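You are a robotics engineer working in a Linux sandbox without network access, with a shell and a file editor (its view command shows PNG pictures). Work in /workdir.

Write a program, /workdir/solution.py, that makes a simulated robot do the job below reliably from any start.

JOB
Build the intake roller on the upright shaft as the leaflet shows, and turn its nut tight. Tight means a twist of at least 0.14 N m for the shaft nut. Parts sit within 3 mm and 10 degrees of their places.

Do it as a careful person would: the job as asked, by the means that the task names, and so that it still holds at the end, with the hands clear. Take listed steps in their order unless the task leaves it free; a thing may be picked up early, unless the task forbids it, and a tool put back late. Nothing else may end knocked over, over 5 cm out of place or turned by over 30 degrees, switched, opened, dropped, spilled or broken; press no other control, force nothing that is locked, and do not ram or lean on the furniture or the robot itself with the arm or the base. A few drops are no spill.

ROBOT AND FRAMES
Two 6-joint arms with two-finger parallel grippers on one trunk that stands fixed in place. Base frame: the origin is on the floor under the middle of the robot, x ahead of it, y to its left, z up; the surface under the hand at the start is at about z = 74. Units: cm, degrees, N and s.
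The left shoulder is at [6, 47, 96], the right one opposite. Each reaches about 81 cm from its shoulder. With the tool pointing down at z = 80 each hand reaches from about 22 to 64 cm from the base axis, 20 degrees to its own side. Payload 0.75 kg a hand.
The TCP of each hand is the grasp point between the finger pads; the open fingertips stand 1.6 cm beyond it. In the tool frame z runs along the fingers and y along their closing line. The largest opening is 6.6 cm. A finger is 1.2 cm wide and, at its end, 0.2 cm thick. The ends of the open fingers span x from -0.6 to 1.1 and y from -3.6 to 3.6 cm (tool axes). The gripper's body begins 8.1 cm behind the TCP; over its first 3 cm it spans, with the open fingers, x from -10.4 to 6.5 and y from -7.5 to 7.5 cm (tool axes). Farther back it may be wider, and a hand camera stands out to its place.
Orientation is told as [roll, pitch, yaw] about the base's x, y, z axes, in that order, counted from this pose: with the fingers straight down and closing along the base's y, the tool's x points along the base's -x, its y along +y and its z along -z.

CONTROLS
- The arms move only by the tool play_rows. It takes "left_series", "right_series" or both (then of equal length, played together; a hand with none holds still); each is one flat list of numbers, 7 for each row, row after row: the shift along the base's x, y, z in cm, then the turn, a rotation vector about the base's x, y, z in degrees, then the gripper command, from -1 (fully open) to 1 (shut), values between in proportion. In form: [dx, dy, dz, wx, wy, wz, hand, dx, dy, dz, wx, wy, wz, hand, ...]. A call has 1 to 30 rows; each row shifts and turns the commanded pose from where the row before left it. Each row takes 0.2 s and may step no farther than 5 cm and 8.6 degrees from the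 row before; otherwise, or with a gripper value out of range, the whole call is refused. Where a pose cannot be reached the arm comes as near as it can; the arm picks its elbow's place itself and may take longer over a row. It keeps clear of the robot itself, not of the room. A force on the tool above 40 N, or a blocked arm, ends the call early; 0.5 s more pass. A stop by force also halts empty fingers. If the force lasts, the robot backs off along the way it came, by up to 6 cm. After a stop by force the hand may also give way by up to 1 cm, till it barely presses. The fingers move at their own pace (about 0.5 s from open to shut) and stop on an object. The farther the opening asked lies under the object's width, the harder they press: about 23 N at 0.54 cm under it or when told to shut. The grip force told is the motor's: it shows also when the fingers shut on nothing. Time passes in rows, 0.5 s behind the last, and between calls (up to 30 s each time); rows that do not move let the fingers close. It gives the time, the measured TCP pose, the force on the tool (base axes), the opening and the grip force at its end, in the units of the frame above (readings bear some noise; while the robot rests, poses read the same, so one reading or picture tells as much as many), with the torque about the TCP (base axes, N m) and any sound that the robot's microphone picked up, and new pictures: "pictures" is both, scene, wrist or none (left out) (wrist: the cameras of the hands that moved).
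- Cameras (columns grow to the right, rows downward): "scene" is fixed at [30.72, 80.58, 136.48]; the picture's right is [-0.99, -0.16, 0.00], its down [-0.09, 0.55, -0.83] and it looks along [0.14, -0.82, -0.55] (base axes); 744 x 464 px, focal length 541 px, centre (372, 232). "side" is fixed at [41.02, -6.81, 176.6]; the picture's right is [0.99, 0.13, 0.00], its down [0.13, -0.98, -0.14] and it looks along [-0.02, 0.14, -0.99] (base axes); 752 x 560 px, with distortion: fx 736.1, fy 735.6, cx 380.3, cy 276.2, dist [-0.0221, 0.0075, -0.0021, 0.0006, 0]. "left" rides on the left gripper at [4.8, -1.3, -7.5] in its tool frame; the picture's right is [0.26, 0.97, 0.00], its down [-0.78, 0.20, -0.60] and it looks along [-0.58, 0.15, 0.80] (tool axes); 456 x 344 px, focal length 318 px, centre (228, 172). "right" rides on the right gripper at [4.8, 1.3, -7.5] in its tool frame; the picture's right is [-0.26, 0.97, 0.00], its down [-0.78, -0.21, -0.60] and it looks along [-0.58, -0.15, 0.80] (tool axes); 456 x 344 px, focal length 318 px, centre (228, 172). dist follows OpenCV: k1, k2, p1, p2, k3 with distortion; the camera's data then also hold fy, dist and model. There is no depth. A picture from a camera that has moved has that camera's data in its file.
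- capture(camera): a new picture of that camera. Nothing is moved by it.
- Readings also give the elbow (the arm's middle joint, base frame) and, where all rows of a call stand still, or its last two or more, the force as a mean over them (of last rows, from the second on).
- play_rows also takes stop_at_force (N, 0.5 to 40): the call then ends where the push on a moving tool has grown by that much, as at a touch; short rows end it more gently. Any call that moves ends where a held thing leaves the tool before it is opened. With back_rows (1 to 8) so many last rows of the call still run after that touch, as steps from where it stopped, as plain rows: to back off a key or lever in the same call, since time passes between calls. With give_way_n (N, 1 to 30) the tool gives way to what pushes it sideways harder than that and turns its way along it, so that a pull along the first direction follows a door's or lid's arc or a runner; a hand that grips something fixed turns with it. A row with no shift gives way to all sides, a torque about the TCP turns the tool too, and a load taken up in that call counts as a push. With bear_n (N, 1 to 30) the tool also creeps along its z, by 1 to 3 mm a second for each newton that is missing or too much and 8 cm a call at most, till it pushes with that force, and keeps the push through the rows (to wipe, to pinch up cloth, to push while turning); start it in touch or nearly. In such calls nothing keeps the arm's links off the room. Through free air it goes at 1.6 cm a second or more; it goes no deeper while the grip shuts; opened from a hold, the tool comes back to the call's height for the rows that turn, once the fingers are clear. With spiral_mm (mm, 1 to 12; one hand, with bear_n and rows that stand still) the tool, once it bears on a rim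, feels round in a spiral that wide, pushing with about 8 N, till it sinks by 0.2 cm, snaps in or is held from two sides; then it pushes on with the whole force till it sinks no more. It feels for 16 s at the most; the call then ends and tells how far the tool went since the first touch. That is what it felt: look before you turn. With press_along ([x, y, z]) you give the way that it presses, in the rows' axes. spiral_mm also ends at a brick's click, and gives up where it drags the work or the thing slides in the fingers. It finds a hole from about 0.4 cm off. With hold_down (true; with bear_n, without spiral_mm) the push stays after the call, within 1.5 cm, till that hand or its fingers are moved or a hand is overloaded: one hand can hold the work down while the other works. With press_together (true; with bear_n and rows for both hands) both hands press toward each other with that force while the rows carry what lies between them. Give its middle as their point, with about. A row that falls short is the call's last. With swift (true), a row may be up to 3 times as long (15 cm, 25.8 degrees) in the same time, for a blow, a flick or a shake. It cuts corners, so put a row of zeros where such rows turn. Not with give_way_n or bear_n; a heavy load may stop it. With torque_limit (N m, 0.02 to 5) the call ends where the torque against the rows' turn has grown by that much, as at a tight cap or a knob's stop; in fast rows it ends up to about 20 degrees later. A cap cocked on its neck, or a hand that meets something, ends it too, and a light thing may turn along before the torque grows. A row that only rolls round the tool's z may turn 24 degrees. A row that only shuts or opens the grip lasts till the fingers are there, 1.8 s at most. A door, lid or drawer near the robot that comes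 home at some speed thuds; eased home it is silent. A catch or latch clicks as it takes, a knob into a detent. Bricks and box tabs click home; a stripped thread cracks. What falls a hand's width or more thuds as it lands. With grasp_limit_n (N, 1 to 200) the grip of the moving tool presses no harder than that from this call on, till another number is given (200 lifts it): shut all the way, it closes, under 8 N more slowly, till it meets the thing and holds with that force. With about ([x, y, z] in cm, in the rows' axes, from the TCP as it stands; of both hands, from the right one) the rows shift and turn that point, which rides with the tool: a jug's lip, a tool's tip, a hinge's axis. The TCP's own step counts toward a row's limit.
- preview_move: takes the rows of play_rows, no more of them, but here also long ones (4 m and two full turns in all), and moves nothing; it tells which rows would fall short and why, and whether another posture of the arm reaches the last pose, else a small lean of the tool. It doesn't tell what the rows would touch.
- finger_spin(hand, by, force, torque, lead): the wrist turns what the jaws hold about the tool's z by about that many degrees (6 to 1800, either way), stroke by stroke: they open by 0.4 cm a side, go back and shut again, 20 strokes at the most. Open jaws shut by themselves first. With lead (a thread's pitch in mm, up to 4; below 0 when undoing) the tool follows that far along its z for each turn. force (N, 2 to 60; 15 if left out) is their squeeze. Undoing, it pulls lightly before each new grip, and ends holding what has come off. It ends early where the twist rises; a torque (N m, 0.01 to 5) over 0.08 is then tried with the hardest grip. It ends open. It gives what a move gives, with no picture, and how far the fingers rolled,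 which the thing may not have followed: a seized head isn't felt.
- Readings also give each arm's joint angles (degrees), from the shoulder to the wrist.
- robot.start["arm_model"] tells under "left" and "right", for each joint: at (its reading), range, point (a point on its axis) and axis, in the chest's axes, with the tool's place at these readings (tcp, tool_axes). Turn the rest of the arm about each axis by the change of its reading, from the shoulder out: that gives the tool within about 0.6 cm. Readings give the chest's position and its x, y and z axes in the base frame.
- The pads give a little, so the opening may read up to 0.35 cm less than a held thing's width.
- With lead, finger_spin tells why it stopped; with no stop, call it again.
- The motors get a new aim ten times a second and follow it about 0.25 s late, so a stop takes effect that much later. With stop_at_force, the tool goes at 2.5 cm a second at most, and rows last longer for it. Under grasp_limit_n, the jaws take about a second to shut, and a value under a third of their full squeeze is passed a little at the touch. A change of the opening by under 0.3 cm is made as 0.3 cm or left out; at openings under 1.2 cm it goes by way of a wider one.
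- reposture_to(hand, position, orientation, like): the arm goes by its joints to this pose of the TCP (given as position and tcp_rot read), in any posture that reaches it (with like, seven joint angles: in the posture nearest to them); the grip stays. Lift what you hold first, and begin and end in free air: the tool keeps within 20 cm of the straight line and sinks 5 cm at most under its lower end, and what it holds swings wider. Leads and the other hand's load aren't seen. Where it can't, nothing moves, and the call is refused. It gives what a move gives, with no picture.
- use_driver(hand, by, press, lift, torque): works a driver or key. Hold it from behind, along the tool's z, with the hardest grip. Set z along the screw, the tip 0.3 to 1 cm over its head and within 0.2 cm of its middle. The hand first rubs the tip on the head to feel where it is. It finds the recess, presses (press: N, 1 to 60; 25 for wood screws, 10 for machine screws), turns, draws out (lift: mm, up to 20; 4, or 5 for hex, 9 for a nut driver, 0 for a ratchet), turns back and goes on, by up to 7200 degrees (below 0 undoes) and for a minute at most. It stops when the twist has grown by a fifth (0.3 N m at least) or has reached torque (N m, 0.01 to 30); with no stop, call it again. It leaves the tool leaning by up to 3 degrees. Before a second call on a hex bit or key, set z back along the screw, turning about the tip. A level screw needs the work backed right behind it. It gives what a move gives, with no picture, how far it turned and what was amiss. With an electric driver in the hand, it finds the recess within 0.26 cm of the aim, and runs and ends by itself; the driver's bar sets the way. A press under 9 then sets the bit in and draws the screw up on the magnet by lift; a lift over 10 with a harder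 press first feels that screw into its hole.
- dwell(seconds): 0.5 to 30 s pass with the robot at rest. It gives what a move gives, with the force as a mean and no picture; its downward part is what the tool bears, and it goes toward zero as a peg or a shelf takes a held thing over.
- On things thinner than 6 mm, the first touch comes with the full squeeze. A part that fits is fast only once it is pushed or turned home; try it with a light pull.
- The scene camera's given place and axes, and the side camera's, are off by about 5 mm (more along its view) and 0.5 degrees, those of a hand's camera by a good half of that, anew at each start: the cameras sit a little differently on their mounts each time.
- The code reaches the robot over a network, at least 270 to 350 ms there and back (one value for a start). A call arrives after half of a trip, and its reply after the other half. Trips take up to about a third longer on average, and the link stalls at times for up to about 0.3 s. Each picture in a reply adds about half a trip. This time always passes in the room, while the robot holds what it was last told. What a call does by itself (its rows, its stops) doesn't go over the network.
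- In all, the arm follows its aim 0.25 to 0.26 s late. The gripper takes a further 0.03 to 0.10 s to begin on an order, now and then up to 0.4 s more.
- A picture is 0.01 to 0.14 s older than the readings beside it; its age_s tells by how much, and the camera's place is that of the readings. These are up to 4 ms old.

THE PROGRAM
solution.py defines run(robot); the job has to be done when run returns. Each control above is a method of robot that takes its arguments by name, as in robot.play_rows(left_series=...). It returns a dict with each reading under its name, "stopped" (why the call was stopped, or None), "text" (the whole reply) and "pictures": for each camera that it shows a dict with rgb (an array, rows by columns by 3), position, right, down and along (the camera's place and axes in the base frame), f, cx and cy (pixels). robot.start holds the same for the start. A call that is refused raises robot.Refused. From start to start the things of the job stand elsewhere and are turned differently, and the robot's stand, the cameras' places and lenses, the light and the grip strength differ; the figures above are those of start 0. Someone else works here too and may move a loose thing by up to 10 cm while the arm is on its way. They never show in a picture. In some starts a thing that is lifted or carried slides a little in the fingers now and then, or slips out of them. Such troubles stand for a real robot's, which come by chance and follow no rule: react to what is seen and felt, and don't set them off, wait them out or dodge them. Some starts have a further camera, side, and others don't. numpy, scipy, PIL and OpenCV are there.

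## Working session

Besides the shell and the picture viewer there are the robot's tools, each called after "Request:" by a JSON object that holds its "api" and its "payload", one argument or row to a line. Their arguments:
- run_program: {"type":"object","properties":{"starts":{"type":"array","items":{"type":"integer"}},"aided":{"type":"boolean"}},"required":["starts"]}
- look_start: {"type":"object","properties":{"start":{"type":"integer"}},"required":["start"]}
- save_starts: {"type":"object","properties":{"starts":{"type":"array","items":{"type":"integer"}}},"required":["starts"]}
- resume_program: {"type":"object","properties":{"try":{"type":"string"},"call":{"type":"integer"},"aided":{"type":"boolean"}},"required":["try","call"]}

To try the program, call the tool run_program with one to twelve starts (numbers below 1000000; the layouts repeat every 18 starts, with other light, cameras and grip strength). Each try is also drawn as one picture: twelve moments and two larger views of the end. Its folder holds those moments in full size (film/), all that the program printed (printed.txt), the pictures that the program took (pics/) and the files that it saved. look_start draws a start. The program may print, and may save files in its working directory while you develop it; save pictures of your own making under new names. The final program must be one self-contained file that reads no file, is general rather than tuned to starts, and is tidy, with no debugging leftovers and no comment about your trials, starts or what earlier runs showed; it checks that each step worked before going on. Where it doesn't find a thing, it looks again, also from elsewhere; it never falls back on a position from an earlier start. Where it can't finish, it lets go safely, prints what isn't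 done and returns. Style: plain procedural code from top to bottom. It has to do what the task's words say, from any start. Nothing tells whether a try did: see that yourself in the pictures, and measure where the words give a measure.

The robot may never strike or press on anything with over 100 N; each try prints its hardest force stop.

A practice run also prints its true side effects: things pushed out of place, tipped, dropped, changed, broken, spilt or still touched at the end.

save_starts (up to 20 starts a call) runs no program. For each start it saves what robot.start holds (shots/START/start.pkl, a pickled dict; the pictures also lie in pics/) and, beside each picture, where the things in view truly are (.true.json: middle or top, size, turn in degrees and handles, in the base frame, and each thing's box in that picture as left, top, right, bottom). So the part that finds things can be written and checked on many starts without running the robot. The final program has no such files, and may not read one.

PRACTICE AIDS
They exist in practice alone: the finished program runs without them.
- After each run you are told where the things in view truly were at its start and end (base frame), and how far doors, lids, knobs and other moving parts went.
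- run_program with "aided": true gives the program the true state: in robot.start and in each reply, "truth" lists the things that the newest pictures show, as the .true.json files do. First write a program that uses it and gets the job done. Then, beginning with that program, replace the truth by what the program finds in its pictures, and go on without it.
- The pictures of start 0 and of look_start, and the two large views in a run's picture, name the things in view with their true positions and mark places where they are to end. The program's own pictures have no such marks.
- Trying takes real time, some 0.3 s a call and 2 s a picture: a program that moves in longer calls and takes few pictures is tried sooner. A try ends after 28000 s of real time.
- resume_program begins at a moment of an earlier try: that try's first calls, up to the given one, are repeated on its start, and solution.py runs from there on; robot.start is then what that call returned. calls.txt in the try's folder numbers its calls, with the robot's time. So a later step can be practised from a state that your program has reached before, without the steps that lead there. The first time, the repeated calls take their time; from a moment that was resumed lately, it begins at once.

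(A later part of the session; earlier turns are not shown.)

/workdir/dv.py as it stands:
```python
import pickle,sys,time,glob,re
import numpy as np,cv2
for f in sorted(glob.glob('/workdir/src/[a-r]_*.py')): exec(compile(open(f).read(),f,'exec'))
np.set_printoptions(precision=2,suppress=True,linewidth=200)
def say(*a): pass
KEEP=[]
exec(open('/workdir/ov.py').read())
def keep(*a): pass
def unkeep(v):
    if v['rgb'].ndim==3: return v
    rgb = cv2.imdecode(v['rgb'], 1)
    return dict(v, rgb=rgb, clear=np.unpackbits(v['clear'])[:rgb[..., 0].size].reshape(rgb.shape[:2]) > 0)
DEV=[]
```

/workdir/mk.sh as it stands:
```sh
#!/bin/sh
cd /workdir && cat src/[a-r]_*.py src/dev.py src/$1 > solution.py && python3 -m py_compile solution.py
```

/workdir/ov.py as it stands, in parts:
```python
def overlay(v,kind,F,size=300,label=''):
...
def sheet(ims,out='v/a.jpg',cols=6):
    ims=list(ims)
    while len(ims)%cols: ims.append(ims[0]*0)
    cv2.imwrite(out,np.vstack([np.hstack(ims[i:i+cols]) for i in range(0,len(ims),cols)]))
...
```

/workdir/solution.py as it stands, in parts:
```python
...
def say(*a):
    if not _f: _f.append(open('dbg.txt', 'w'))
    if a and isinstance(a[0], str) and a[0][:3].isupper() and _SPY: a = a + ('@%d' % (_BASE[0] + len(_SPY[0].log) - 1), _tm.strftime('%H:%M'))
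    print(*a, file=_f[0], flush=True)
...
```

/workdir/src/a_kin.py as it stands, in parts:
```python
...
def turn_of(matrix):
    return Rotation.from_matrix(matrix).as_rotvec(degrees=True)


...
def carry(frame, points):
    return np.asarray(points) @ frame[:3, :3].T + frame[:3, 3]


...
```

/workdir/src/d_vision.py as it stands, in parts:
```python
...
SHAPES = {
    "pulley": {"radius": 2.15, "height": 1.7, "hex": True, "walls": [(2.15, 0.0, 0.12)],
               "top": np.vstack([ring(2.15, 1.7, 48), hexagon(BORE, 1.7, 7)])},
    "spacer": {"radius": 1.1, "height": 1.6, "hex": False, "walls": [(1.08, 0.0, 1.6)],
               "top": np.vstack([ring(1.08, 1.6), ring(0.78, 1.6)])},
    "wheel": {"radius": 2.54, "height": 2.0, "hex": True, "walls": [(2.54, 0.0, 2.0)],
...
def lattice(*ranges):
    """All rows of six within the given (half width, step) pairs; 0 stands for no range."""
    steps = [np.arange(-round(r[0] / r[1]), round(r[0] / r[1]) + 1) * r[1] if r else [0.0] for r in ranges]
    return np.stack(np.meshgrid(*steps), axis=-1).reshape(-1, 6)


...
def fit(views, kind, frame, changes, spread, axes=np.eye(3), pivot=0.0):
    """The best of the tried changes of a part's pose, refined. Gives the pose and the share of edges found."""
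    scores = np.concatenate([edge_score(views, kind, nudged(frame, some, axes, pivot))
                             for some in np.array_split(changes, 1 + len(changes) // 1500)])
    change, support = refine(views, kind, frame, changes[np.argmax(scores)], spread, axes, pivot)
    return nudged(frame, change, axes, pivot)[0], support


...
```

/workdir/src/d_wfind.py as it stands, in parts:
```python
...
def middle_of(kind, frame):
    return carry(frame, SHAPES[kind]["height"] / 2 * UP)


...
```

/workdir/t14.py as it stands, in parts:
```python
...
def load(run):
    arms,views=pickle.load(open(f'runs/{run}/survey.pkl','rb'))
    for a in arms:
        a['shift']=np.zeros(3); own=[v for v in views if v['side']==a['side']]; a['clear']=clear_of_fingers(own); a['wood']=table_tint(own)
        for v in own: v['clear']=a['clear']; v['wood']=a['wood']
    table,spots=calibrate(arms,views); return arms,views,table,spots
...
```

```bash
cd /workdir && cat > lint.py <<'EOF'
import ast, builtins, symtable, sys
path = sys.argv[1] if len(sys.argv) > 1 else 'solution.py'
src = open(path).read(); tree = ast.parse(src)
top = symtable.symtable(src, path, 'exec')
glob = {s.get_name() for s in top.get_symbols() if s.is_assigned() or s.is_imported() or s.is_namespace()}
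used = set()
def walk(t):
    for s in t.get_symbols():
        if s.is_referenced() and (s.is_global() or t is top):
            used.add(s.get_name())
            if s.get_name() not in glob and not hasattr(builtins, s.get_name()):
                print('undefined', s.get_name(), 'in', t.get_name(), t.get_lineno())
        if t is not top and s.is_local() and not s.is_referenced() and s.get_name() not in ('_', '.0') and not any(s.get_name() in [x.get_name() for x in c.get_symbols() if x.is_free()] for c in t.get_children()):
            print('unused local', s.get_name(), 'in', t.get_name(), t.get_lineno())
    for c in t.get_children(): walk(c)
walk(top)
print('unused globals', sorted(glob - used))
defs = {n.name: n for n in tree.body if isinstance(n, ast.FunctionDef)}
for n in ast.walk(tree):
    if isinstance(n, ast.Call) and isinstance(n.func, ast.Name) and n.func.id in defs:
        a = defs[n.func.id].args
        if any(isinstance(x, ast.Starred) for x in n.args) or a.vararg: continue
        names = [x.arg for x in a.args]
        given = names[:len(n.args)] + [k.arg for k in n.keywords if k.arg]
        need = names[:len(names) - len(a.defaults)]
        if len(n.args) > len(names) or any(x not in given for x in need) or (not a.kwarg and any(x not in names for x in given)):
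            print('signature', n.func.id, 'line', n.lineno)
print('long lines', [i + 1 for i, l in enumerate(src.split('\n')) if len(l) > 125 and 'say(' not in l][:20])
EOF
./mk.sh t_drop.py && python3 lint.py; cat t23.py; cat show.py
```

```text
unused local tool in go_up 197
unused local z in repeated 343
unused local count in repeated 343
unused local chain in repeated 343
unused local kind in rated 642
unused local gone in take_stock 780
unused local x in obstacles 821
unused local y in obstacles 821
unused local z in obstacles 821
unused local arm in joint_path 855
unused local back in low_ways 866
unused local tool in rating 980
unused local arm in grasps 1013
unused local leans in grasps 1013
unused local boxes in grasps 1013
unused local balls in grasps 1013
unused local arm in turning_room 1035
unused local held in turning_room 1035
unused local boxes in turning_room 1035
unused local balls in turning_room 1035
unused local rates in turning_room 1035
unused local taken in resting_pose 1085
unused local lean in resting_pose 1085
unused local heading in measure_shaft 1164
unused local roll in measure_shaft 1164
unused local nut in measure_shaft 1164
unused local distances in look_round 1190
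unused local level in tools 1524
unused local __init__ in Spy 1607
unused local thin in Spy 1607
unused local __getattr__ in Spy 1607
unused local drop_in in Spy 1607
unused local inject in Spy 1607
unused local save in Spy 1607
unused local s in thin 1612
unused local robot in checkpoint 1656
unused local a in lambda 1715
unused globals ['dev_undo', 'run', 'unkeep']
long lines [751, 1178, 1179, 1228, 1299, 1484, 1613, 1646, 1651, 1663, 1672, 1680, 1691, 1698]
exec(open('dv.py').read())
rows=[]
for d in sorted(glob.glob('runs/%s_*'%sys.argv[1])):
    log=pickle.load(open(d+'/log.pkl','rb')); inj=None
    for l in open(d+'/dbg.txt'):
        if l.startswith('INJECT'):
            m=re.match(r'INJECT (\w+) .*@(\d+)',l); n=int(m[2])+1; kw=log[n][1]; side=[k for k in kw if k.endswith('_series')][0][:-7]
            R=lambda r: Rotation.from_euler('xyz',r[side+'_tcp_rot'],degrees=True).as_matrix()
            j=max(i for i in range(n) if 'grasp_limit_n' in log[i][1])
            tilt=np.degrees(np.arccos((R(log[n][2])@R(log[j][2]).T)[2,2]))
            inj=(m[1],log[n][2][side+'_position'][2]-log[j][2][side+'_position'][2],tilt,np.array(log[n][2][side+'_position']))
        elif l.startswith('LANDED') and inj:
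            mv=eval(l[l.index('['):l.index(' shaft [')]); mv=[(c,t) for n,c,t in mv if inj[0] in n]
            sh=np.array(re.search(r'shaft \[(.*?)\]',l)[1].split(),float)
            dist=min([np.hypot(*(np.array(c)-inj[3])[:2]) for c,t in mv] or [99])
            rows.append((inj[1],inj[0][:2],inj[2],np.hypot(*(inj[3][:2]-sh)),dist,[t for c,t in mv][:1],'fine' in l)); inj=None
for r in sorted(rows):
    if r[0]>7: print('h%.0f %s t%.0f s%.0f d%.0f %s%s'%(*r[:6],'' if r[6] else '!'),end=' | ')
print(); print('low',sum(r[0]<=7 for r in rows),sum(r[0]<=7 and not r[6] for r in rows))
exec(open('dv.py').read())
d=pickle.load(open(sys.argv[1],'rb')); keep=d[-1] if isinstance(d,tuple) else d
a=int(sys.argv[2]) if len(sys.argv)>2 else 0; b=int(sys.argv[3]) if len(sys.argv)>3 else 999
sheet([overlay(v,k,F,label=str(i+a)) for i,(v,k,F) in enumerate(keep[a:b]) for v in [unkeep(v)]],cols=5)
```

Request:
{"api": "run_program", "payload": {
  "starts": [72,73,74,75,77,79,80,81],
  "aided": true
}}

```text
start 72: the program ran to its end; ended at 1186 s after 633 calls; force stops 0; side effects: none; picture: runs/028_start72/film.png
truly, at the start (base frame, cm): belt pulley middle [39.5, 0.5, 74.8], turned -178.0 degrees; black spacer middle [29.9, 10.8, 74.8], turned 72.0 degrees; green intake wheel middle [47.5, 20.9, 75.0], turned 156.0 degrees; black spacer middle [56.9, 36.2, 74.8], turned -22.0 degrees; orange star wheel middle [48.3, -15.5, 74.7], turned -85.0 degrees; black spacer middle [56.2, 31.5, 74.8], turned 69.0 degrees; green intake wheel middle [58.0, 6.0, 75.0], turned 90.0 degrees; roller bearing middle [49.8, -5.3, 74.4], turned -108.0 degrees; shaft nut middle [26.1, 6.1, 74.7], turned 123.0 degrees; roller shaft middle [46.0, 8.0, 83.0],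 turned -90.0 degrees; worn wheel middle [43.0, -32.0, 75.7], turned -90.0 degrees; output carrier middle [39.5, 46.0, 75.8], turned -50.0 degrees; axle nut middle [47.0, -47.0, 82.4], turned -90.0 degrees; cover nut middle [32.0, 50.0, 74.8], turned -90.0 degrees; new wheel middle [47.0, -47.0, 78.9], turned -90.0 degrees; red fork leg middle [47.0, -49.2, 81.2], turned -89.0 degrees
truly, at the end (base frame, cm): belt pulley middle [46.0, 8.0, 78.4], turned 87.0 degrees; black spacer middle [46.0, 8.0, 86.6], turned 111.0 degrees; green intake wheel middle [46.0, 8.0, 81.9], turned 147.0 degrees; black spacer middle [46.0, 8.0, 80.1], turned 4.0 degrees; orange star wheel middle [46.0, 8.0, 85.2], turned -93.0 degrees; black spacer middle [46.0, 8.1, 83.7], turned 36.0 degrees; green intake wheel middle [46.0, 8.0, 88.4], turned 87.0 degrees; roller bearing middle [46.0, 8.0, 89.9], turned -93.0 degrees; shaft nut middle [46.0, 8.0, 91.9], turned -55.0 degrees; axle nut middle [47.0, -47.0, 82.4], turned -90.0 degrees; cover nut middle [32.0, 50.0, 74.8], turned -90.0 degrees; red fork leg middle [47.0, -49.2, 81.2], turned -89.0 degrees; output carrier middle [39.5, 46.0, 75.8], turned -50.0 degrees; worn wheel middle [43.0, -32.0, 75.7], turned -90.0 degrees; new wheel middle [47.0, -47.0, 78.9], turned -90.0 degrees; gearbox cover middle [51.0, 49.5, 74.4], turned -95.0 degrees
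The nut bears a twist of 0.00 N m.

start 73: the program ran to its end; ended at 922 s after 517 calls; force stops 0; side effects: none; picture: runs/028_start73/film.png
truly, at the start (base frame, cm): belt pulley middle [43.8, 8.4, 74.8], turned -105.0 degrees; black spacer middle [44.6, -5.8, 74.8], turned -60.0 degrees; green intake wheel middle [30.9, -13.4, 75.0], turned 8.0 degrees; black spacer middle [19.2, 1.1, 74.8], turned -105.0 degrees; orange star wheel middle [37.4, -22.0, 74.7], turned -103.0 degrees; black spacer middle [27.7, 18.2, 74.8], turned 122.0 degrees; green intake wheel middle [45.6, -12.5, 75.0], turned 16.0 degrees; roller bearing middle [23.9, -20.6, 74.4], turned 27.0 degrees; shaft nut middle [43.7, -0.2, 74.7], turned -163.0 degrees; roller shaft middle [36.0, -2.0, 83.0], turned -90.0 degrees; worn wheel middle [33.0, -42.0, 75.7], turned -90.0 degrees; roller leaflet middle [65.6, 5.6, 87.3], turned -94.0 degrees; axle nut middle [37.0, -57.0, 82.4], turned -90.0 degrees; new wheel middle [37.0, -57.0, 78.9], turned -90.0 degrees; red fork leg middle [37.0, -59.2, 81.2], turned -89.0 degrees; fork leaflet middle [64.9, -58.0, 87.3], turned -90.0 degrees
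truly, at the end (base frame, cm): belt pulley middle [36.0, -2.0, 78.4], turned -150.0 degrees; black spacer middle [36.0, -2.0, 80.1], turned -101.0 degrees; green intake wheel middle [36.0, -2.0, 88.4], turned 30.0 degrees; black spacer middle [36.0, -2.0, 83.7], turned 137.0 degrees; orange star wheel middle [36.0, -2.0, 85.2], turned -90.0 degrees; black spacer middle [36.0, -2.0, 86.6], turned 99.0 degrees; green intake wheel middle [36.0, -2.0, 81.9], turned 30.0 degrees; roller bearing middle [36.0, -2.0, 89.9], turned -30.0 degrees; shaft nut middle [36.0, -2.0, 91.9], turned -141.0 degrees; cover nut middle [22.0, 40.0, 74.8], turned -90.0 degrees; worn wheel middle [33.0, -42.0, 75.7], turned -90.0 degrees; output bearing middle [30.0, 44.5, 74.5], turned -90.0 degrees; red fork leg middle [37.0, -59.2, 81.2], turned -89.0 degrees; gearbox cover middle [41.0, 39.5, 74.4], turned -95.0 degrees; new wheel middle [37.0, -57.0, 78.9], turned -90.0 degrees
The nut bears a twist of 0.00 N m.

start 74: the program ran to its end; ended at 1170 s after 621 calls; force stops 0; side effects: none; picture: runs/028_start74/film.png
truly, at the start (base frame, cm): belt pulley middle [32.9, 22.0, 74.8], turned 62.0 degrees; black spacer middle [27.4, -1.7, 74.8], turned 111.0 degrees; green intake wheel middle [43.6, 19.4, 75.0], turned -54.0 degrees; black spacer middle [26.0, -8.8, 74.8], turned -37.0 degrees; orange star wheel middle [46.4, -23.3, 74.7], turned -92.0 degrees; black spacer middle [35.9, -14.2, 74.8], turned -15.0 degrees; green intake wheel middle [43.8, 6.9, 75.0], turned -8.0 degrees; roller bearing middle [23.1, -27.1, 74.4], turned 164.0 degrees; shaft nut middle [37.4, 8.2, 74.7], turned -102.0 degrees; roller shaft middle [36.0, -2.0, 83.0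], turned -90.0 degrees; worn wheel middle [33.0, -42.0, 75.7], turned -90.0 degrees; roller leaflet middle [67.3, 4.6, 87.3], turned -85.0 degrees; output carrier middle [29.5, 36.0, 75.8], turned -50.0 degrees; cover nut middle [22.0, 40.0, 74.8], turned -90.0 degrees
truly, at the end (base frame, cm): belt pulley middle [36.0, -2.0, 78.4], turned 86.0 degrees; black spacer middle [36.0, -2.0, 86.6], turned -5.0 degrees; green intake wheel middle [36.0, -2.0, 88.4], turned -34.0 degrees; black spacer middle [36.0, -2.0, 83.7], turned -71.0 degrees; orange star wheel middle [36.0, -2.0, 85.2], turned -31.0 degrees; green intake wheel middle [36.0, -2.0, 81.9], turned -34.0 degrees; roller bearing middle [36.0, -2.0, 89.9], turned -33.0 degrees; shaft nut middle [36.0, -2.0, 91.8], turned -174.0 degrees; cover nut middle [22.0, 40.0, 74.8], turned -90.0 degrees; output carrier middle [29.5, 36.0, 75.8], turned -50.0 degrees; cover nut middle [22.5, 47.0, 74.8], turned -90.0 degrees; worn wheel middle [33.0, -42.0, 75.7], turned -90.0 degrees; output bearing middle [30.0, 44.5, 74.5], turned -90.0 degrees; axle nut middle [37.0, -57.0, 82.4], turned -90.0 degrees; planet gear middle [23.0, 53.5, 74.5], turned -90.0 degrees; red fork leg middle [37.0, -59.2, 81.2], turned -89.0 degrees
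The nut bears a twist of 0.00 N m.

start 75: the program ran to its end; ended at 1172 s after 625 calls; force stops 0; side effects: none; picture: runs/028_start75/film.png
truly, at the start (base frame, cm): belt pulley middle [31.8, 1.4, 74.8], turned -68.0 degrees; black spacer middle [30.4, 27.0, 74.8], turned -17.0 degrees; green intake wheel middle [49.2, 1.3, 75.0], turned -33.0 degrees; black spacer middle [57.3, 17.0, 74.8], turned 122.0 degrees; orange star wheel middle [55.7, -7.6, 74.7], turned 89.0 degrees; black spacer middle [38.3, 42.2, 74.8], turned 140.0 degrees; green intake wheel middle [45.3, 28.1, 75.0], turned 14.0 degrees; roller bearing middle [37.8, -8.3, 74.4], turned -152.0 degrees; shaft nut middle [42.6, -13.9, 74.7], turned -143.0 degrees; roller shaft middle [46.0, 13.0, 83.0], turned -90.0 degrees; worn wheel middle [43.0, -27.0, 75.7], turned -90.0 degrees; axle nut middle [47.0, -42.0, 82.4], turned -90.0 degrees; new wheel middle [47.0, -42.0, 78.9], turned -90.0 degrees; red fork leg middle [47.0, -44.2, 81.2], turned -89.0 degrees
truly, at the end (base frame, cm): belt pulley middle [46.0, 13.0, 78.4], turned -33.0 degrees; black spacer middle [46.0, 13.0, 83.7], turned -12.0 degrees; green intake wheel middle [46.0, 13.0, 88.4], turned -93.0 degrees; black spacer middle [46.0, 13.1, 86.6], turned 132.0 degrees; orange star wheel middle [46.0, 13.0, 85.2], turned 147.0 degrees; black spacer middle [46.0, 13.0, 80.1], turned 94.0 degrees; green intake wheel middle [46.0, 13.0, 81.9], turned 27.0 degrees; roller bearing middle [46.0, 13.0, 89.9], turned -153.0 degrees; shaft nut middle [46.0, 13.0, 91.8], turned -178.0 degrees; axle nut middle [47.0, -42.0, 82.4], turned -90.0 degrees; red fork leg middle [47.0, -44.2, 81.2], turned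 -89.0 degrees; cover nut middle [32.0, 55.0, 74.8], turned -90.0 degrees; new wheel middle [47.0, -42.0, 78.9], turned -90.0 degrees; output carrier middle [39.5, 51.0, 75.8], turned -50.0 degrees; worn wheel middle [43.0, -27.0, 75.7], turned -90.0 degrees; cover nut middle [32.5, 62.0, 74.8], turned -90.0 degrees
The nut bears a twist of 0.00 N m.

start 77: the program ran to its end; ended at 921 s after 530 calls; force stops 0; side effects: none; picture: runs/028_start77/film.png
truly, at the start (base frame, cm): belt pulley middle [34.7, -15.1, 74.8], turned 34.0 degrees; black spacer middle [62.0, 24.0, 74.8], turned 152.0 degrees; green intake wheel middle [37.1, 5.5, 75.0], turned 51.0 degrees; black spacer middle [54.6, 25.9, 74.8], turned 93.0 degrees; orange star wheel middle [45.3, -16.9, 74.7], turned -166.0 degrees; black spacer middle [41.8, 17.3, 74.8], turned -156.0 degrees; green intake wheel middle [42.1, 24.7, 75.0], turned 78.0 degrees; roller bearing middle [45.5, 11.1, 74.4], turned -130.0 degrees; shaft nut middle [59.4, -12.2, 74.7], turned 159.0 degrees; roller shaft middle [51.0, 3.0, 83.0], turned -90.0 degrees; worn wheel middle [48.0, -37.0, 75.7], turned -90.0 degrees
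truly, at the end (base frame, cm): belt pulley middle [51.0, 3.0, 78.4], turned 31.0 degrees; black spacer middle [51.0, 3.0, 80.1], turned 106.0 degrees; green intake wheel middle [51.0, 3.0, 81.9], turned 151.0 degrees; black spacer middle [51.0, 3.0, 83.7], turned 117.0 degrees; orange star wheel middle [51.0, 3.0, 85.2], turned -91.0 degrees; black spacer middle [51.0, 3.0, 86.7], turned -103.0 degrees; green intake wheel middle [69.1, 62.2, 76.5], turned 84.0 degrees; roller bearing middle [45.5, 11.1, 74.4], turned -130.0 degrees; shaft nut middle [59.4, -12.2, 74.7], turned 159.0 degrees; roller shaft middle [51.0, 3.0, 83.0], turned -90.0 degrees; roller leaflet middle [81.3, 7.3, 87.3], turned -72.0 degrees; output carrier middle [44.5, 41.0, 75.8], turned -50.0 degrees; gearbox cover middle [56.0, 44.5, 74.4], turned -95.0 degrees; worn wheel middle [48.0, -37.0, 75.7], turned -90.0 degrees; axle nut middle [52.0, -52.0, 82.4], turned -90.0 degrees; cover nut middle [37.0, 45.0, 74.8], turned -90.0 degrees
Not done: the wheel was not found

start 79: the program ran to its end; ended at 1377 s after 644 calls; force stops 0; side effects: ir wheel1 is still touched; picture: runs/028_start79/film.png
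truly, at the start (base frame, cm): belt pulley middle [35.1, -12.4, 74.8], turned 164.0 degrees; black spacer middle [30.3, 18.4, 74.8], turned -104.0 degrees; green intake wheel middle [51.4, 17.9, 75.0], turned -147.0 degrees; black spacer middle [43.5, 2.8, 74.8], turned -49.0 degrees; orange star wheel middle [47.2, -14.8, 74.7], turned -149.0 degrees; black spacer middle [44.6, -2.0, 74.8], turned 138.0 degrees; green intake wheel middle [42.8, 10.6, 75.0], turned 83.0 degrees; roller bearing middle [27.0, 0.8, 74.4], turned -54.0 degrees; shaft nut middle [28.4, -10.2, 74.7], turned -175.0 degrees; roller shaft middle [36.0, -2.0, 83.0], turned -90.0 degrees; output carrier middle [29.5, 36.0, 75.8], turned -50.0 degrees; worn wheel middle [33.0, -42.0, 75.7], turned -90.0 degrees; gearbox cover middle [41.0, 39.5, 74.4], turned -95.0 degrees; cover nut middle [22.0, 40.0, 74.8], turned -90.0 degrees; output bearing middle [30.0, 44.5, 74.5], turned -90.0 degrees; roller leaflet middle [68.5, -3.3, 87.3], turned -96.0 degrees
truly, at the end (base frame, cm): belt pulley middle [36.0, -2.0, 78.4], turned -150.0 degrees; black spacer middle [36.0, -2.0, 86.7], turned -100.0 degrees; green intake wheel middle [29.4, 9.5, 75.0], turned -139.0 degrees; black spacer middle [36.0, -2.0, 83.7], turned -75.0 degrees; orange star wheel middle [36.0, -2.0, 85.2], turned -148.0 degrees; black spacer middle [36.0, -1.9, 80.1], turned 134.0 degrees; green intake wheel middle [36.0, -2.0, 81.9], turned 90.0 degrees; roller bearing middle [27.0, 0.8, 74.4], turned -54.0 degrees; shaft nut middle [28.4, -10.2, 74.7], turned -175.0 degrees; roller shaft middle [36.0, -2.0, 83.0], turned -90.0 degrees; output carrier middle [29.5, 36.0, 75.8], turned -50.0 degrees; cover nut middle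 [22.0, 40.0, 74.8], turned -90.0 degrees; gearbox cover middle [41.0, 39.5, 74.4], turned -95.0 degrees; cover nut middle [22.5, 47.0, 74.8], turned -90.0 degrees; output bearing middle [30.0, 44.5, 74.5], turned -90.0 degrees; planet gear middle [23.0, 53.5, 74.5], turned -90.0 degrees
Not done: the wheel could not be put in its place

start 80: the program ran to its end; ended at 1354 s after 699 calls; force stops 0; side effects: none; picture: runs/028_start80/film.png
truly, at the start (base frame, cm): belt pulley middle [57.8, -18.5, 74.8], turned 160.0 degrees; black spacer middle [43.0, 4.3, 74.8], turned 111.0 degrees; green intake wheel middle [46.3, 14.7, 75.0], turned 18.0 degrees; black spacer middle [32.6, -12.4, 74.8], turned 51.0 degrees; orange star wheel middle [43.7, -13.8, 74.7], turned -60.0 degrees; black spacer middle [40.4, -24.7, 74.8], turned -37.0 degrees; green intake wheel middle [55.9, -10.9, 75.0], turned 97.0 degrees; roller bearing middle [51.4, -21.6, 74.4], turned -101.0 degrees; shaft nut middle [26.6, -15.2, 74.7], turned -140.0 degrees; roller shaft middle [46.0, -7.0, 83.0], turned -90.0 degrees; output carrier middle [39.5, 31.0, 75.8], turned -50.0 degrees
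truly, at the end (base frame, cm): belt pulley middle [46.0, -7.0, 78.4], turned 147.0 degrees; black spacer middle [46.0, -7.0, 86.6], turned 40.0 degrees; green intake wheel middle [46.0, -7.0, 88.4], turned -33.0 degrees; black spacer middle [45.9, -7.0, 80.1], turned 37.0 degrees; orange star wheel middle [46.0, -7.0, 85.2], turned -92.0 degrees; black spacer middle [46.0, -7.0, 83.7], turned -23.0 degrees; green intake wheel middle [46.0, -7.0, 81.9], turned 28.0 degrees; roller bearing middle [46.0, -7.0, 89.9], turned -93.0 degrees; shaft nut middle [46.0, -7.0, 91.9], turned 120.0 degrees; cover nut middle [32.0, 35.0, 74.8], turned -90.0 degrees; output bearing middle [40.0, 39.5, 74.5], turned -90.0 degrees; output carrier middle [39.5, 31.0, 75.8], turned -50.0 degrees; worn wheel middle [43.0, -47.0, 75.7], turned -90.0 degrees; steering motor middle [47.0, 51.0, 79.6], turned -90.0 degrees; gearbox cover middle [51.0, 34.5, 74.4], turned -95.0 degrees; red fork leg middle [47.0, -64.2, 81.2], turned -89.0 degrees
The nut bears a twist of 0.00 N m.

start 81: the program ran to its end; ended at 872 s after 480 calls; force stops 0; side effects: none; picture: runs/028_start81/film.png
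truly, at the start (base frame, cm): belt pulley middle [27.3, -26.5, 74.8], turned 104.0 degrees; black spacer middle [53.8, -7.1, 74.8], turned -169.0 degrees; green intake wheel middle [51.7, -32.4, 75.0], turned -66.0 degrees; black spacer middle [45.3, -36.6, 74.8], turned -68.0 degrees; orange star wheel middle [59.7, -19.6, 74.7], turned -163.0 degrees; black spacer middle [35.9, -26.0, 74.8], turned 31.0 degrees; green intake wheel middle [53.5, 5.4, 75.0], turned 151.0 degrees; roller bearing middle [44.3, -12.7, 74.4], turned -48.0 degrees; shaft nut middle [33.7, -9.1, 74.7], turned 171.0 degrees; roller shaft middle [46.0, -22.0, 83.0], turned -90.0 degrees; output carrier middle [39.5, 16.0, 75.8], turned -50.0 degrees; cover nut middle [32.0, 20.0, 74.8], turned -90.0 degrees; worn wheel middle [43.0, -62.0, 75.7], turned -90.0 degrees; cover nut middle [32.5, 27.0, 74.8], turned -90.0 degrees; output bearing middle [40.0, 24.5, 74.5], turned -90.0 degrees; gearbox cover middle [51.0, 19.5, 74.4], turned -95.0 degrees
truly, at the end (base frame, cm): belt pulley middle [46.0, -22.0, 78.4], turned 90.0 degrees; black spacer middle [46.0, -22.0, 86.6], turned -178.0 degrees; green intake wheel middle [46.0, -22.0, 81.9], turned -30.0 degrees; black spacer middle [46.0, -22.0, 80.1], turned -45.0 degrees; orange star wheel middle [46.0, -22.0, 85.2], turned -90.0 degrees; black spacer middle [46.0, -22.0, 83.7], turned -24.0 degrees; green intake wheel middle [46.0, -22.0, 88.4], turned 150.0 degrees; roller bearing middle [46.0, -22.0, 89.9], turned -89.0 degrees; shaft nut middle [46.0, -22.0, 91.9], turned -122.0 degrees; planet gear middle [33.0, 33.5, 74.5], turned -90.0 degrees; cover nut middle [32.5, 27.0, 74.8], turned -90.0 degrees; roller shaft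 middle [46.0, -22.0, 83.0], turned -90.0 degrees; steering motor middle [47.0, 36.0, 79.6], turned -90.0 degrees; cover nut middle [32.0, 20.0, 74.8], turned -90.0 degrees; output bearing middle [40.0, 24.5, 74.5], turned -90.0 degrees; planet cage middle [39.5, 56.0, 75.2], turned -75.0 degrees
The nut bears a twist of 0.00 N m.
```

```bash
cd /workdir && for d in runs/028_*; do echo "== $d"; grep -E '^(INJECT|LANDED|EXAMINE|SET DOWN|MISHAP|SURVEY|on tip|STOPPED|HEARD)' $d/dbg.txt | grep -v 'dev drop' | grep -v 'was stopped' | cut -c1-150 | sed -e 's/shaft \[.*\] stack/stack/' | grep -v 'LANDED fine' | grep -v INJECT | grep -v HEARD; done; python3 t23.py 028
```

```text
== runs/028_start72
on tip? [0.4, np.float64(0.13), 0.0, 0.0, np.float64(0.13), np.float64(0.27), np.float64(0.1)] 88.46765509178536 [-0.11  0.08 17.86]
SURVEY @95 21:37
EXAMINE pulley [26.78  0.   74.2 ] [ 0.08 -0.24  0.83] tilt 1 0.79 3 @148 21:39
LANDED odd [] stack 5.3 @202 21:41
on tip? [0.4, 0.0, 0.0, 0.0, 0.0, 0.0, np.float64(0.03)] 86.59836959204738 [-0.18 -0.61 16.45]
EXAMINE spacer [56.34 35.63 74.2 ] [ 0.03 -0.09  0.98] tilt 1 0.84 3 @227 21:42
LANDED odd [('wheel', [46.0, 8.0, 81.9], 0)] stack 6.9 @286 21:44
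LANDED odd [('star', [44.7, -9.9, 74.7], 0)] stack 10.5 @345 21:46
EXAMINE star [ 43.64 -10.53  74.2 ] [0.02 0.14 0.65] tilt 1 0.74 3 @360 21:47
LANDED odd [('bearing', [34.2, 5.2, 74.4], 0)] stack 15.5 @479 21:52
EXAMINE bearing [33.42  4.68 74.2 ] [0.   0.06 0.46] tilt 1 0.86 3 @496 21:53
LANDED odd [('nut', [31.9, 6.0, 75.3], 90)] stack 16.400000000000002 @544 21:55
on tip? [0.4, 0.0, 0.0, 0.0, 0.0, 0.0, np.float64(0.0)] 7.698396557958724 [-0.45  0.01 16.16]
EXAMINE nut [31.01  5.37 74.2 ] [0.17 0.21 1.27] tilt 90 0.77 3 @569 21:56
SET DOWN nut [29.9   4.01 74.2 ] tilt 19 True @585 21:57
EXAMINE nut [30.3   3.81 74.2 ] [ 0.   -0.05  0.68] tilt 0 0.88 3 @604 21:58
== runs/028_start73
EXAMINE pulley [33.05  7.73 74.29] [0.28 0.05 0.85] tilt 1 0.84 3 @94 21:36
on tip? [0.4, 0.0, 0.0, 0.0, 0.0, 0.0, np.float64(0.04)] 89.91644584145429 [-0.87 -1.15 16.79]
EXAMINE spacer [21.74 -1.86 74.29] [0.14 0.18 0.57] tilt 1 0.94 3 @236 21:41
on tip? [0.4, 0.0, 0.0, 0.0, 0.0, 0.0, np.float64(0.0)] 79.59622184978637 [-1.23 -0.28 18.05]
EXAMINE wheel [ 31.28 -14.    74.29] [ 0.11 -0.    0.84] tilt 1 0.88 3 @385 21:47
on tip? [0.4, 0.0, 0.0, 0.0, 0.0, 0.0, np.float64(0.02)] 102.6395713690601 [-0.36  0.05 16.58]
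EXAMINE bearing [ 25.66 -19.57  74.29] [0.15 0.04 0.22] tilt 0 0.93 3 @459 21:51
LANDED odd [('wheel', [35.7, -1.8, 88.5], 2), ('bearing', [35.7, -1.8, 89.9], 2), ('nut', [35.6, -1.8, 91.9], 1)] stack 16.4000000
== runs/028_start74
SET DOWN pulley [29.76  9.09 73.8 ] tilt 0 True @76 21:35
EXAMINE pulley [29.18  9.31 73.8 ] [0.19 0.07 0.91] tilt 1 0.79 3 @112 21:37
on tip? [0.4, 0.0, 0.0, 0.0, 0.0, 0.0, np.float64(0.06)] 78.45470219308613 [-1.51 -1.68 18.06]
EXAMINE star [ 43.81 -16.95  73.8 ] [ 0.07 -0.    0.55] tilt 1 0.76 3 @289 21:44
on tip? [0.4, 0.0, 0.0, 0.0, 0.0, 0.0, np.float64(0.05)] 83.7640898155925 [ 0.55 -1.2  16.51]
EXAMINE spacer [28.38 -7.2  73.8 ] [-0.11  0.01  0.84] tilt 0 0.94 3 @377 21:48
SET DOWN wheel [29.76  9.09 73.8 ] tilt 0 True @428 21:50
on tip? [0.4, 0.0, 0.0, 0.0, 0.0, 0.0, np.float64(0.01)] 97.11247445698183 [-0.02 -0.04 16.66]
EXAMINE bearing [25.   -9.51 73.8 ] [0.02 0.03 0.5 ] tilt 0 0.92 3 @509 21:54
EXAMINE nut [30.21 11.93 73.8 ] [-0.02  0.04  0.72] tilt 2 0.9 3 @573 21:57
== runs/028_start75
LANDED odd [('spacer', [37.1, 21.8, 74.8], 0)] stack 8.9 @189 21:39
on tip? [0.4, 0.0, 0.0, 0.0, 0.0, 0.0, np.float64(0.03)] 74.44219767756286 [ 0.73  0.51 16.69]
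EXAMINE spacer [38.07 21.14 74.16] [-0.01 -0.09  0.91] tilt 0 0.93 3 @214 21:41
SET DOWN star [36.33  6.26 74.16] tilt 0 True @266 21:43
STOPPED stopped in row 3 (right hand): the held thing left the tool; the commanded pose is now the measured one ["right joints allow a turn about the 
LANDED odd [('star', [35.7, 7.0, 74.7], 0)] stack 10.5 @269 21:43
EXAMINE star [36.4   6.26 74.16] [0.03 0.03 0.72] tilt 1 0.75 3 @286 21:44
MISHAP the star sits askew in the hand @301 21:44
LANDED odd [('star', [46.2, 13.0, 94.0], 0)] stack 10.5 @302 21:44
SET DOWN star [45.93 23.06 74.16] tilt 0 False @304 21:45
on tip? [0.4, 0.0, 0.0, 0.0, 0.0, 0.0, np.float64(0.01)] 27.62597061034405 [ 1.75  1.01 19.17]
EXAMINE star [45.93 23.06 74.16] [ 0.7  -1.14  3.98] tilt 32 0.3 3 @333 21:46
SURVEY @333 21:46
EXAMINE star [51.01 21.66 74.16] [-0.02 -0.03  0.73] tilt 1 0.73 3 @386 21:49
LANDED odd [('bearing', [46.0, 13.0, 89.9], 0)] stack 15.5 @515 21:54
SET DOWN nut [31.53  1.46 74.16] tilt 0 True @537 21:55
LANDED odd [('nut', [30.6, 2.0, 74.7], 0)] stack 16.400000000000002 @560 21:56
on tip? [0.4, 0.0, 0.0, 0.0, 0.0, 0.0, np.float64(0.0)] 175.4408367146755 [-0.08  0.03 15.82]
EXAMINE nut [31.29  1.29 74.16] [-0.12  0.    0.65] tilt 1 0.9 3 @585 21:57
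== runs/028_start77
on tip? [0.4, np.float64(0.22), np.float64(0.19), 0.0, np.float64(0.12), np.float64(0.16), np.float64(0.27)] 28.886231231498734 [ 1.3  -0.88 18.16]
EXAMINE pulley [39.74 -7.49 74.02] [ 0.04 -0.32  0.84] tilt 0 0.88 3 @102 21:37
on tip? [0.4, 0.0, 0.0, 0.0, 0.0, 0.0, np.float64(0.04)] 31.289839418490235 [ 1.08 -0.8  18.01]
EXAMINE spacer [50.27 22.06 74.02] [0.1  0.04 0.77] tilt 2 0.73 3 @182 21:40
LANDED odd [('wheel', [69.1, 62.2, 76.5], 90)] stack 6.9 @235 21:41
on tip? [0.4, 0.0, 0.0, 0.0, 0.0, 0.0, np.float64(0.02)] 31.79823386483294 [ 0.99  0.9  19.02]
SET DOWN star [30.83  1.9  74.02] tilt 0 True @350 21:46
SURVEY @431 21:49
SURVEY @478 21:51
EXAMINE wheel [53.43 -0.13 74.02] [-1.   -0.17  3.01] tilt 85 0.37 3 @530 21:53
== runs/028_start79
EXAMINE wheel [30.6   9.13 74.04] [ 0.04 -0.07  0.96] tilt 0 0.79 3 @139 21:38
MISHAP the spacer is not where it was @179 21:40
EXAMINE spacer [48.44 -4.04 74.04] [-0.02 -0.01  0.77] tilt 1 0.89 3 @195 21:41
EXAMINE spacer [30.28 12.13 74.04] [ 0.13 -0.01  0.8 ] tilt 1 0.94 3 @279 21:44
EXAMINE wheel [30.16  9.44 74.04] [ 0.07 -0.07  0.95] tilt 0 0.86 3 @345 21:47
MISHAP the wheel is not where it was @357 21:48
EXAMINE wheel [30.1   9.34 74.04] [0.08 0.03 0.93] tilt 1 0.84 3 @374 21:49
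MISHAP the wheel is not where it was @385 21:49
EXAMINE wheel [30.07  9.58 74.04] [ 0.03 -0.07  0.96] tilt 0 0.8 3 @402 21:50
MISHAP the wheel is not where it was @413 21:51
EXAMINE wheel [30.06  9.67 74.04] [ 0.03 -0.02  0.96] tilt 1 0.82 3 @430 21:52
MISHAP the wheel is not where it was @442 21:52
EXAMINE wheel [29.96  9.6  74.04] [0.07 0.04 0.95] tilt 0 0.83 3 @459 21:53
MISHAP the wheel is not where it was @471 21:54
EXAMINE wheel [30.11  9.78 74.04] [ 0.02 -0.15  0.91] tilt 1 0.83 3 @488 21:54
MISHAP the wheel is not where it was @500 21:55
EXAMINE wheel [30.    9.82 74.04] [ 0.13 -0.03  0.95] tilt 0 0.82 3 @517 21:56
MISHAP the wheel is not where it was @529 21:56
EXAMINE wheel [29.81  9.95 74.04] [ 0.06 -0.12  0.94] tilt 0 0.75 3 @546 21:57
MISHAP the wheel is not where it was @557 21:58
EXAMINE wheel [29.55 10.01 74.04] [ 0.07 -0.12  0.95] tilt 1 0.86 3 @574 21:58
MISHAP the wheel is not where it was @587 21:59
EXAMINE wheel [29.48  9.86 74.04] [0.13 0.02 0.98] tilt 0 0.82 3 @604 22:00
MISHAP the wheel is not where it was @615 22:00
EXAMINE wheel [29.71 10.02 74.04] [-0.05 -0.14  0.96] tilt 0 0.74 3 @632 22:01
MISHAP the wheel is not where it was @643 22:02
== runs/028_start80
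on tip? [0.4, 0.0, 0.0, 0.0, 0.0, 0.0, np.float64(0.01)] 89.8656788062568 [-1.11 -1.31 17.54]
EXAMINE wheel [37.09  2.65 74.42] [-0.23  0.48  0.96] tilt 1 0.82 3 @184 21:40
EXAMINE spacer [42.99  4.13 74.42] [0.11 0.14 0.77] tilt 1 0.9 3 @232 21:42
on tip? [0.4, 0.0, 0.0, 0.0, 0.0, 0.0, np.float64(0.02)] 89.57687410121977 [-1.51 -1.21 17.98]
EXAMINE star [ 43.17 -20.57  74.42] [-0.05 -0.03  0.69] tilt 1 0.8 3 @307 21:45
on tip? [0.4, 0.0, 0.0, 0.0, 0.0, 0.0, np.float64(0.05)] 88.62121684437714 [ 0.19 -1.25 16.22]
EXAMINE spacer [34.27 -3.11 74.42] [-0.18  0.05  0.73] tilt 1 0.94 3 @381 21:49
EXAMINE wheel [40.52  6.45 74.42] [0.12 0.17 0.91] tilt 1 0.85 3 @447 21:51
LANDED odd [('nut', [39.5, -15.2, 74.7], 180)] stack 16.400000000000002 @522 21:54
on tip? [0.4, 0.0, 0.0, 0.0, 0.0, 0.0, np.float64(0.0)] 159.16881009984112 [ 0.1   0.14 16.12]
EXAMINE nut [ 39.44 -14.87  74.42] [ 0.13 -0.37  0.61] tilt 179 0.89 3 @548 21:56
STOPPED stopped in row 3 (right hand): the held thing left the tool; the commanded pose is now the measured one ["right joints allow a turn about the 
LANDED odd [('nut', [39.1, -14.3, 74.7], 180)] stack 16.400000000000002 @561 21:56
EXAMINE nut [ 39.22 -14.44  74.42] [-0.    0.13  0.61] tilt 179 0.82 3 @577 21:57
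STOPPED stopped in row 4 (right hand): the held thing left the tool; the commanded pose is now the measured one ["right joints allow a turn about the 
LANDED odd [('nut', [39.3, -14.5, 74.7], 180)] stack 16.400000000000002 @590 21:58
EXAMINE nut [ 39.33 -14.48  74.42] [ 0.07 -0.02  0.6 ] tilt 180 0.87 3 @605 21:58
SET DOWN nut [ 37.97 -15.21  74.42] tilt 103 True @619 21:59
EXAMINE nut [ 37.97 -15.01  74.42] [-0.28 -0.24  1.26] tilt 90 0.81 3 @637 22:00
SET DOWN nut [ 37.97 -15.21  74.42] tilt 46 True @652 22:01
EXAMINE nut [ 37.77 -16.21  74.42] [-0.08 -0.04  0.63] tilt 0 0.9 3 @670 22:02
== runs/028_start81
LANDED odd [('star', [46.0, -21.9, 90.4], 10)] stack 10.5 @215 21:40
on tip? [0.4, np.float64(0.27), np.float64(0.27), np.float64(0.49), np.float64(0.48), np.float64(0.41), np.float64(0.65)] 9.447665564119742 [-0.01  0.
SET DOWN star [ 35.21 -25.51  73.89] tilt 9 True @243 21:41
EXAMINE star [ 35.21 -25.51  73.89] [-0.   -0.01  0.74] tilt 0 0.79 3 @262 21:42
SET DOWN wheel [40.01 -6.31 73.89] tilt 1 True @346 21:46
on tip? [0.4, 0.0, 0.0, 0.0, 0.0, 0.0, np.float64(0.01)] 170.97601005798293 [ 0.1  -0.02 15.77]
EXAMINE bearing [42.91 -9.72 73.89] [-0.01  0.    0.42] tilt 1 0.89 3 @426 21:50
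h12 st t2 s13 d6 [0]! | h12 nu t1 s13 d2 [0] | h12 st t4 s10 d3 [0] | h14 sp t0 s8 d6 [180] | h17 sp t1 s32 d99 []! | h17 st t1 s0 d0 [0] | h17 pu t1 s1 d0 [0] | h17 wh t1 s1 d1 [0] | h17 st t1 s0 d0 [10]! | h18 sp t2 s0 d0 [0] | h18 sp t1 s1 d1 [0] | h18 be t2 s2 d1 [0]! | h18 nu t1 s1 d2 [1]! | h18 wh t0 s14 d5 [0] | h18 nu t1 s0 d10 [180]! | h19 sp t1 s0 d0 [0] | h19 wh t1 s1 d0 [0]! | h19 be t1 s0 d0 [0] | h19 nu t1 s0 d0 [0] | h19 sp t1 s4 d9 [180] | h19 sp t2 s1 d1 [0] | h20 wh t0 s0 d13 [0] | h20 pu t3 s1 d19 [180] | h20 be t2 s22 d1 [0] | h21 be t2 s14 d2 [0] | h21 st t0 s13 d4 [0] | h22 wh t1 s7 d5 [0] | h22 pu t3 s11 d5 [0] | h22 nu t3 s12 d2 [90]! | h23 wh t9 s2 d60 [90]! | h23 pu t1 s12 d5 [0] | h23 sp t2 s22 d8 [0]! | 
low 10 3
```

```bash
cd /workdir && n=$(grep -n 'EXAMINE wheel' runs/028_start79/dbg.txt | sed -n 2p | cut -d: -f1); sed -n "$n,+26p" runs/028_start79/dbg.txt | cut -c1-210
```

```text
EXAMINE wheel [30.16  9.44 74.04] [ 0.07 -0.07  0.95] tilt 0 0.86 3 @345 21:47
   keep 63
travel 2 2.4 [ 24.  38. 106.]
PICK wheel right 85 15 tilt 0 @346 21:48
travel 3 2.4 [30.16  8.75 80.02]
see wheel [-0.1  -0.04  0.23] 0.73
   keep 64
  steer [ 0.34  1.12 -0.98  0.02 -0.53  0.4 ] left [ 0.23  0.12 -0.92 -0.04  0.75  0.04] mm [-1.47  2.68  3.44] F [-2.3 -5.8  0.7] bend 44
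  steer [ 0.23  0.76 -0.79  0.02 -0.03 -0.06] left [ 0.01 -0.05 -0.06 -0.03 -0.05 -0.14] mm [0.27 0.6  0.96] F [-3.2 -6.2  1.8] bend 44
see wheel [-0.02  0.    0.22] 0.67
   keep 65
  steer [ 0.03  1.26  0.15  0.08 -1.57 -0.32] left [-0.03  0.1   0.08  0.17  0.13  0.1 ] mm [-0.69 -0.93 -1.58] F [-0.3 -2.   2.4] bend 44
  steer [-0.03  0.71  0.08  0.22 -0.49  0.02] left [-0.04 -0.29  0.23  0.13 -0.38  0.02] mm [0.6  0.91 2.17] F [-3.2 -7.8  1.7] bend 44
  steer [-0.04  0.22  0.21  0.18 -0.88 -0.05] left [ 0.09  0.03  0.38 -0.13  0.    0.28] mm [-1.46 -1.78 -2.57] F [-1.   0.3  1.3] bend 44
  steer [ 0.09  0.03  0.38 -0.13  0.    0.28] left [ 0.06 -0.08  0.15 -0.14  0.26  0.  ] mm [-0.86 -1.17 -0.27] F [-0.7 -3.6  3.4] bend 44
see wheel [-0.02  0.26  0.1 ] 0.34
   keep 66
MISHAP the wheel is not where it was @357 21:48
LANDED fine [('wheel', [30.1, 9.0, 75.0], 0)] shaft [36.16 -1.76] stack 13.5 @358 21:48
travel 3 2.4 [ 24. -38. 106.]
travel 2 2.4 [23.85 16.09 89.6 ]
travel 2 2.4 [24.38  6.4  90.93]
travel 2 2.4 [32.58 15.26 90.93]
travel 2 2.4 [29.14 10.25 81.07]
travel 3 2.4 [28.92  8.75 81.07]
travel 3 2.4 [30.62 10.54 81.07]
EXAMINE wheel [30.1   9.34 74.04] [0.08 0.03 0.93] tilt 1 0.84 3 @374 21:49
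```

```bash
cd /workdir && cat dv.py ov.py | head -60; python3 - <<'EOF'
exec(open('dv.py').read())
keep=pickle.load(open('runs/028_start79/keep.pkl','rb'))
sheet([overlay(unkeep(v),k,F,label=str(i)) for i in (64,65,66,70) for v,k,F in [keep[i]]],cols=4)
EOF
```

```text
import pickle,sys,time,glob,re
import numpy as np,cv2
for f in sorted(glob.glob('/workdir/src/[a-r]_*.py')): exec(compile(open(f).read(),f,'exec'))
np.set_printoptions(precision=2,suppress=True,linewidth=200)
def say(*a): pass
KEEP=[]
exec(open('/workdir/ov.py').read())
def keep(*a): pass
def unkeep(v):
    if v['rgb'].ndim==3: return v
    rgb = cv2.imdecode(v['rgb'], 1)
    return dict(v, rgb=rgb, clear=np.unpackbits(v['clear'])[:rgb[..., 0].size].reshape(rgb.shape[:2]) > 0)
DEV=[]
def overlay(v,kind,F,size=300,label=''):
    px,_=draw(v,edges_for(v,kind,F),F[None]); px=px[0]
    c=(px.min(0)+px.max(0))/2; h=max(np.ptp(px,axis=0).max()*.6,12); k=size/2/h
    M=np.array([[k,0,size/2-k*c[0]],[0,k,size/2-k*c[1]]])
    im=cv2.warpAffine(v['rgb'][:,:,::-1].copy(),M,(size,size),flags=cv2.INTER_CUBIC)
    im=(255*(im/255.)**.8).astype(np.uint8)
    for u in (px-c)*k+size/2: cv2.circle(im,tuple(np.round(u*8).astype(int)),7,(255,0,255),-1,cv2.LINE_AA,3)
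    cv2.putText(im,label,(3,14),0,.45,(255,255,0),1)
    return im
def sheet(ims,out='v/a.jpg',cols=6):
    ims=list(ims)
    while len(ims)%cols: ims.append(ims[0]*0)
    cv2.imwrite(out,np.vstack([np.hstack(ims[i:i+cols]) for i in range(0,len(ims),cols)]))
KIND={'belt pulley':'pulley','black spacer':'spacer','green intake wheel':'wheel','orange star wheel':'star','roller bearing':'bearing','shaft nut':'nut'}
```

View /workdir/v/a.jpg

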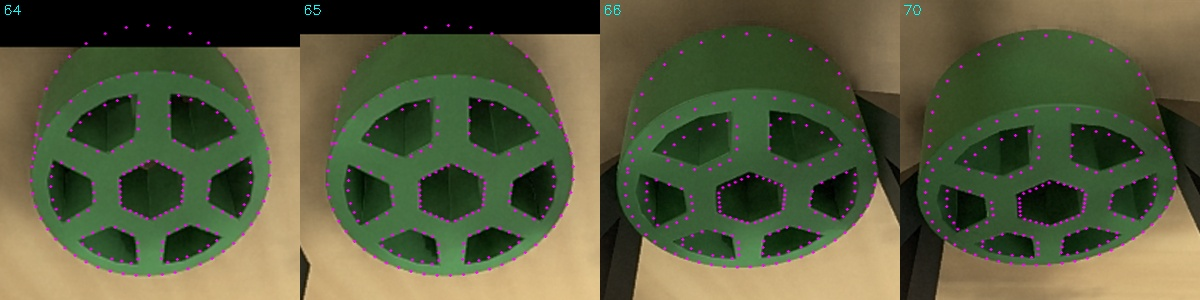

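```bash
cd /workdir && cat > t27.py <<'EOF'
exec(open('dv.py').read())
keep_=pickle.load(open('runs/028_start79/keep.pkl','rb'))
ims=[]
for i in (66,70,74,78):
    v,k,F=keep_[i]; v=unkeep(v); v0,_,F0=keep_[i-1]
    v['clear']=np.ones_like(v['clear'])
    axes,pivot=v['tool'][:3,:3],SHAPES[k]['height']/2
    G,s=fit([v],k,F0,lattice((0.9,0.09),(0.2,0.1),(0.9,0.15),0,(32,8),0),[1,0.3,1,4,30,8],axes,pivot)
    print(i,k,s,'shift(tool axes)',(middle_of(k,G)-middle_of(k,F0))@axes,'world',middle_of(k,G)-middle_of(k,F0),'turn',turn_of(G[:3,:3]@F0[:3,:3].T)@axes,'mid in tool',carry(np.linalg.inv(v['tool']),middle_of(k,G)),'tool z',v['tool'][2,3])
    ims.append(overlay(v,k,G))
sheet(ims,cols=4)
EOF
python3 t27.py; grep -h '^see ' runs/02[678]_*/dbg.txt | python3 -c "
import sys,re,collections,numpy as np
d=collections.defaultdict(list)
for l in sys.stdin:
    m=re.match(r'see (\w+) \[(.*)\] (\S+)',l); d[m[1]].append([*map(float,m[2].split()),float(m[3])])
for k,v in d.items():
    v=np.array(v); print(k,len(v),'dz pct',np.percentile(v[:,2],[1,10,50,90,99]).round(2),'support pct',np.percentile(v[:,3],[1,5,10,50]).round(2))
"; head -3 runs/028_start79/dbg.txt | cut -c1-300
```

```text
66 wheel 0.7566137566137566 shift(tool axes) [ 0.    0.04 -0.06] world [-0.05 -0.01  0.05] turn [-0.62 -0.65 -0.66] mid in tool [0.15 0.07 0.75] tool z 76.02558424332808
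70 wheel 0.7421052631578947 shift(tool axes) [ 0.1   0.17 -0.15] world [-0.21  0.09  0.11] turn [-0.44 -0.09 -0.67] mid in tool [0.25 0.06 0.76] tool z 76.06327133852284
74 wheel 0.7578947368421053 shift(tool axes) [-0.01  0.16 -0.08] world [-0.08  0.14  0.08] turn [-0.21 -0.07  0.21] mid in tool [-0.02  0.06  0.86] tool z 76.11068960382191
78 wheel 0.7248677248677249 shift(tool axes) [ 0.01  0.06 -0.05] world [-0.06 -0.02  0.05] turn [-0.5  -0.56  0.1 ] mid in tool [0.01 0.07 0.79] tool z 76.04647505565134
pulley 163 dz pct [-0.15 -0.09 -0.01  0.05  0.09] support pct [0.63 0.78 0.82 0.89]
spacer 400 dz pct [-0.15 -0.08 -0.02  0.03  0.13] support pct [0.19 0.67 0.8  0.9 ]
wheel 252 dz pct [-0.09 -0.07 -0.01  0.19  0.24] support pct [0.34 0.52 0.67 0.76]
star 186 dz pct [-0.03  0.02  0.05  0.09  0.11] support pct [0.51 0.55 0.57 0.7 ]
bearing 73 dz pct [-0.1  -0.06 -0.02  0.05  0.07] support pct [0.65 0.72 0.75 0.86]
nut 64 dz pct [-0.04 -0.02  0.01  0.04  0.07] support pct [0.53 0.66 0.69 0.82]
table 74.03895887731663 2983 (array([-0.41,  0.42, -0.5 ,  2.02,  0.89, -3.59]), array([0.01, 0.02, 0.01]), array([-0.06,  0.06, -0.24])) (array([ 0.6 ,  0.22,  0.05, -0.79, -1.28, -2.6 ]), array([-0.01, -0.02, -0.01]), array([-0.27,  0.02,  0.15]))
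plate 0.72 [36.19 -1.67 74.06] 0.67
plate 0.22 [40.42 40.69 74.03] 0.3
```

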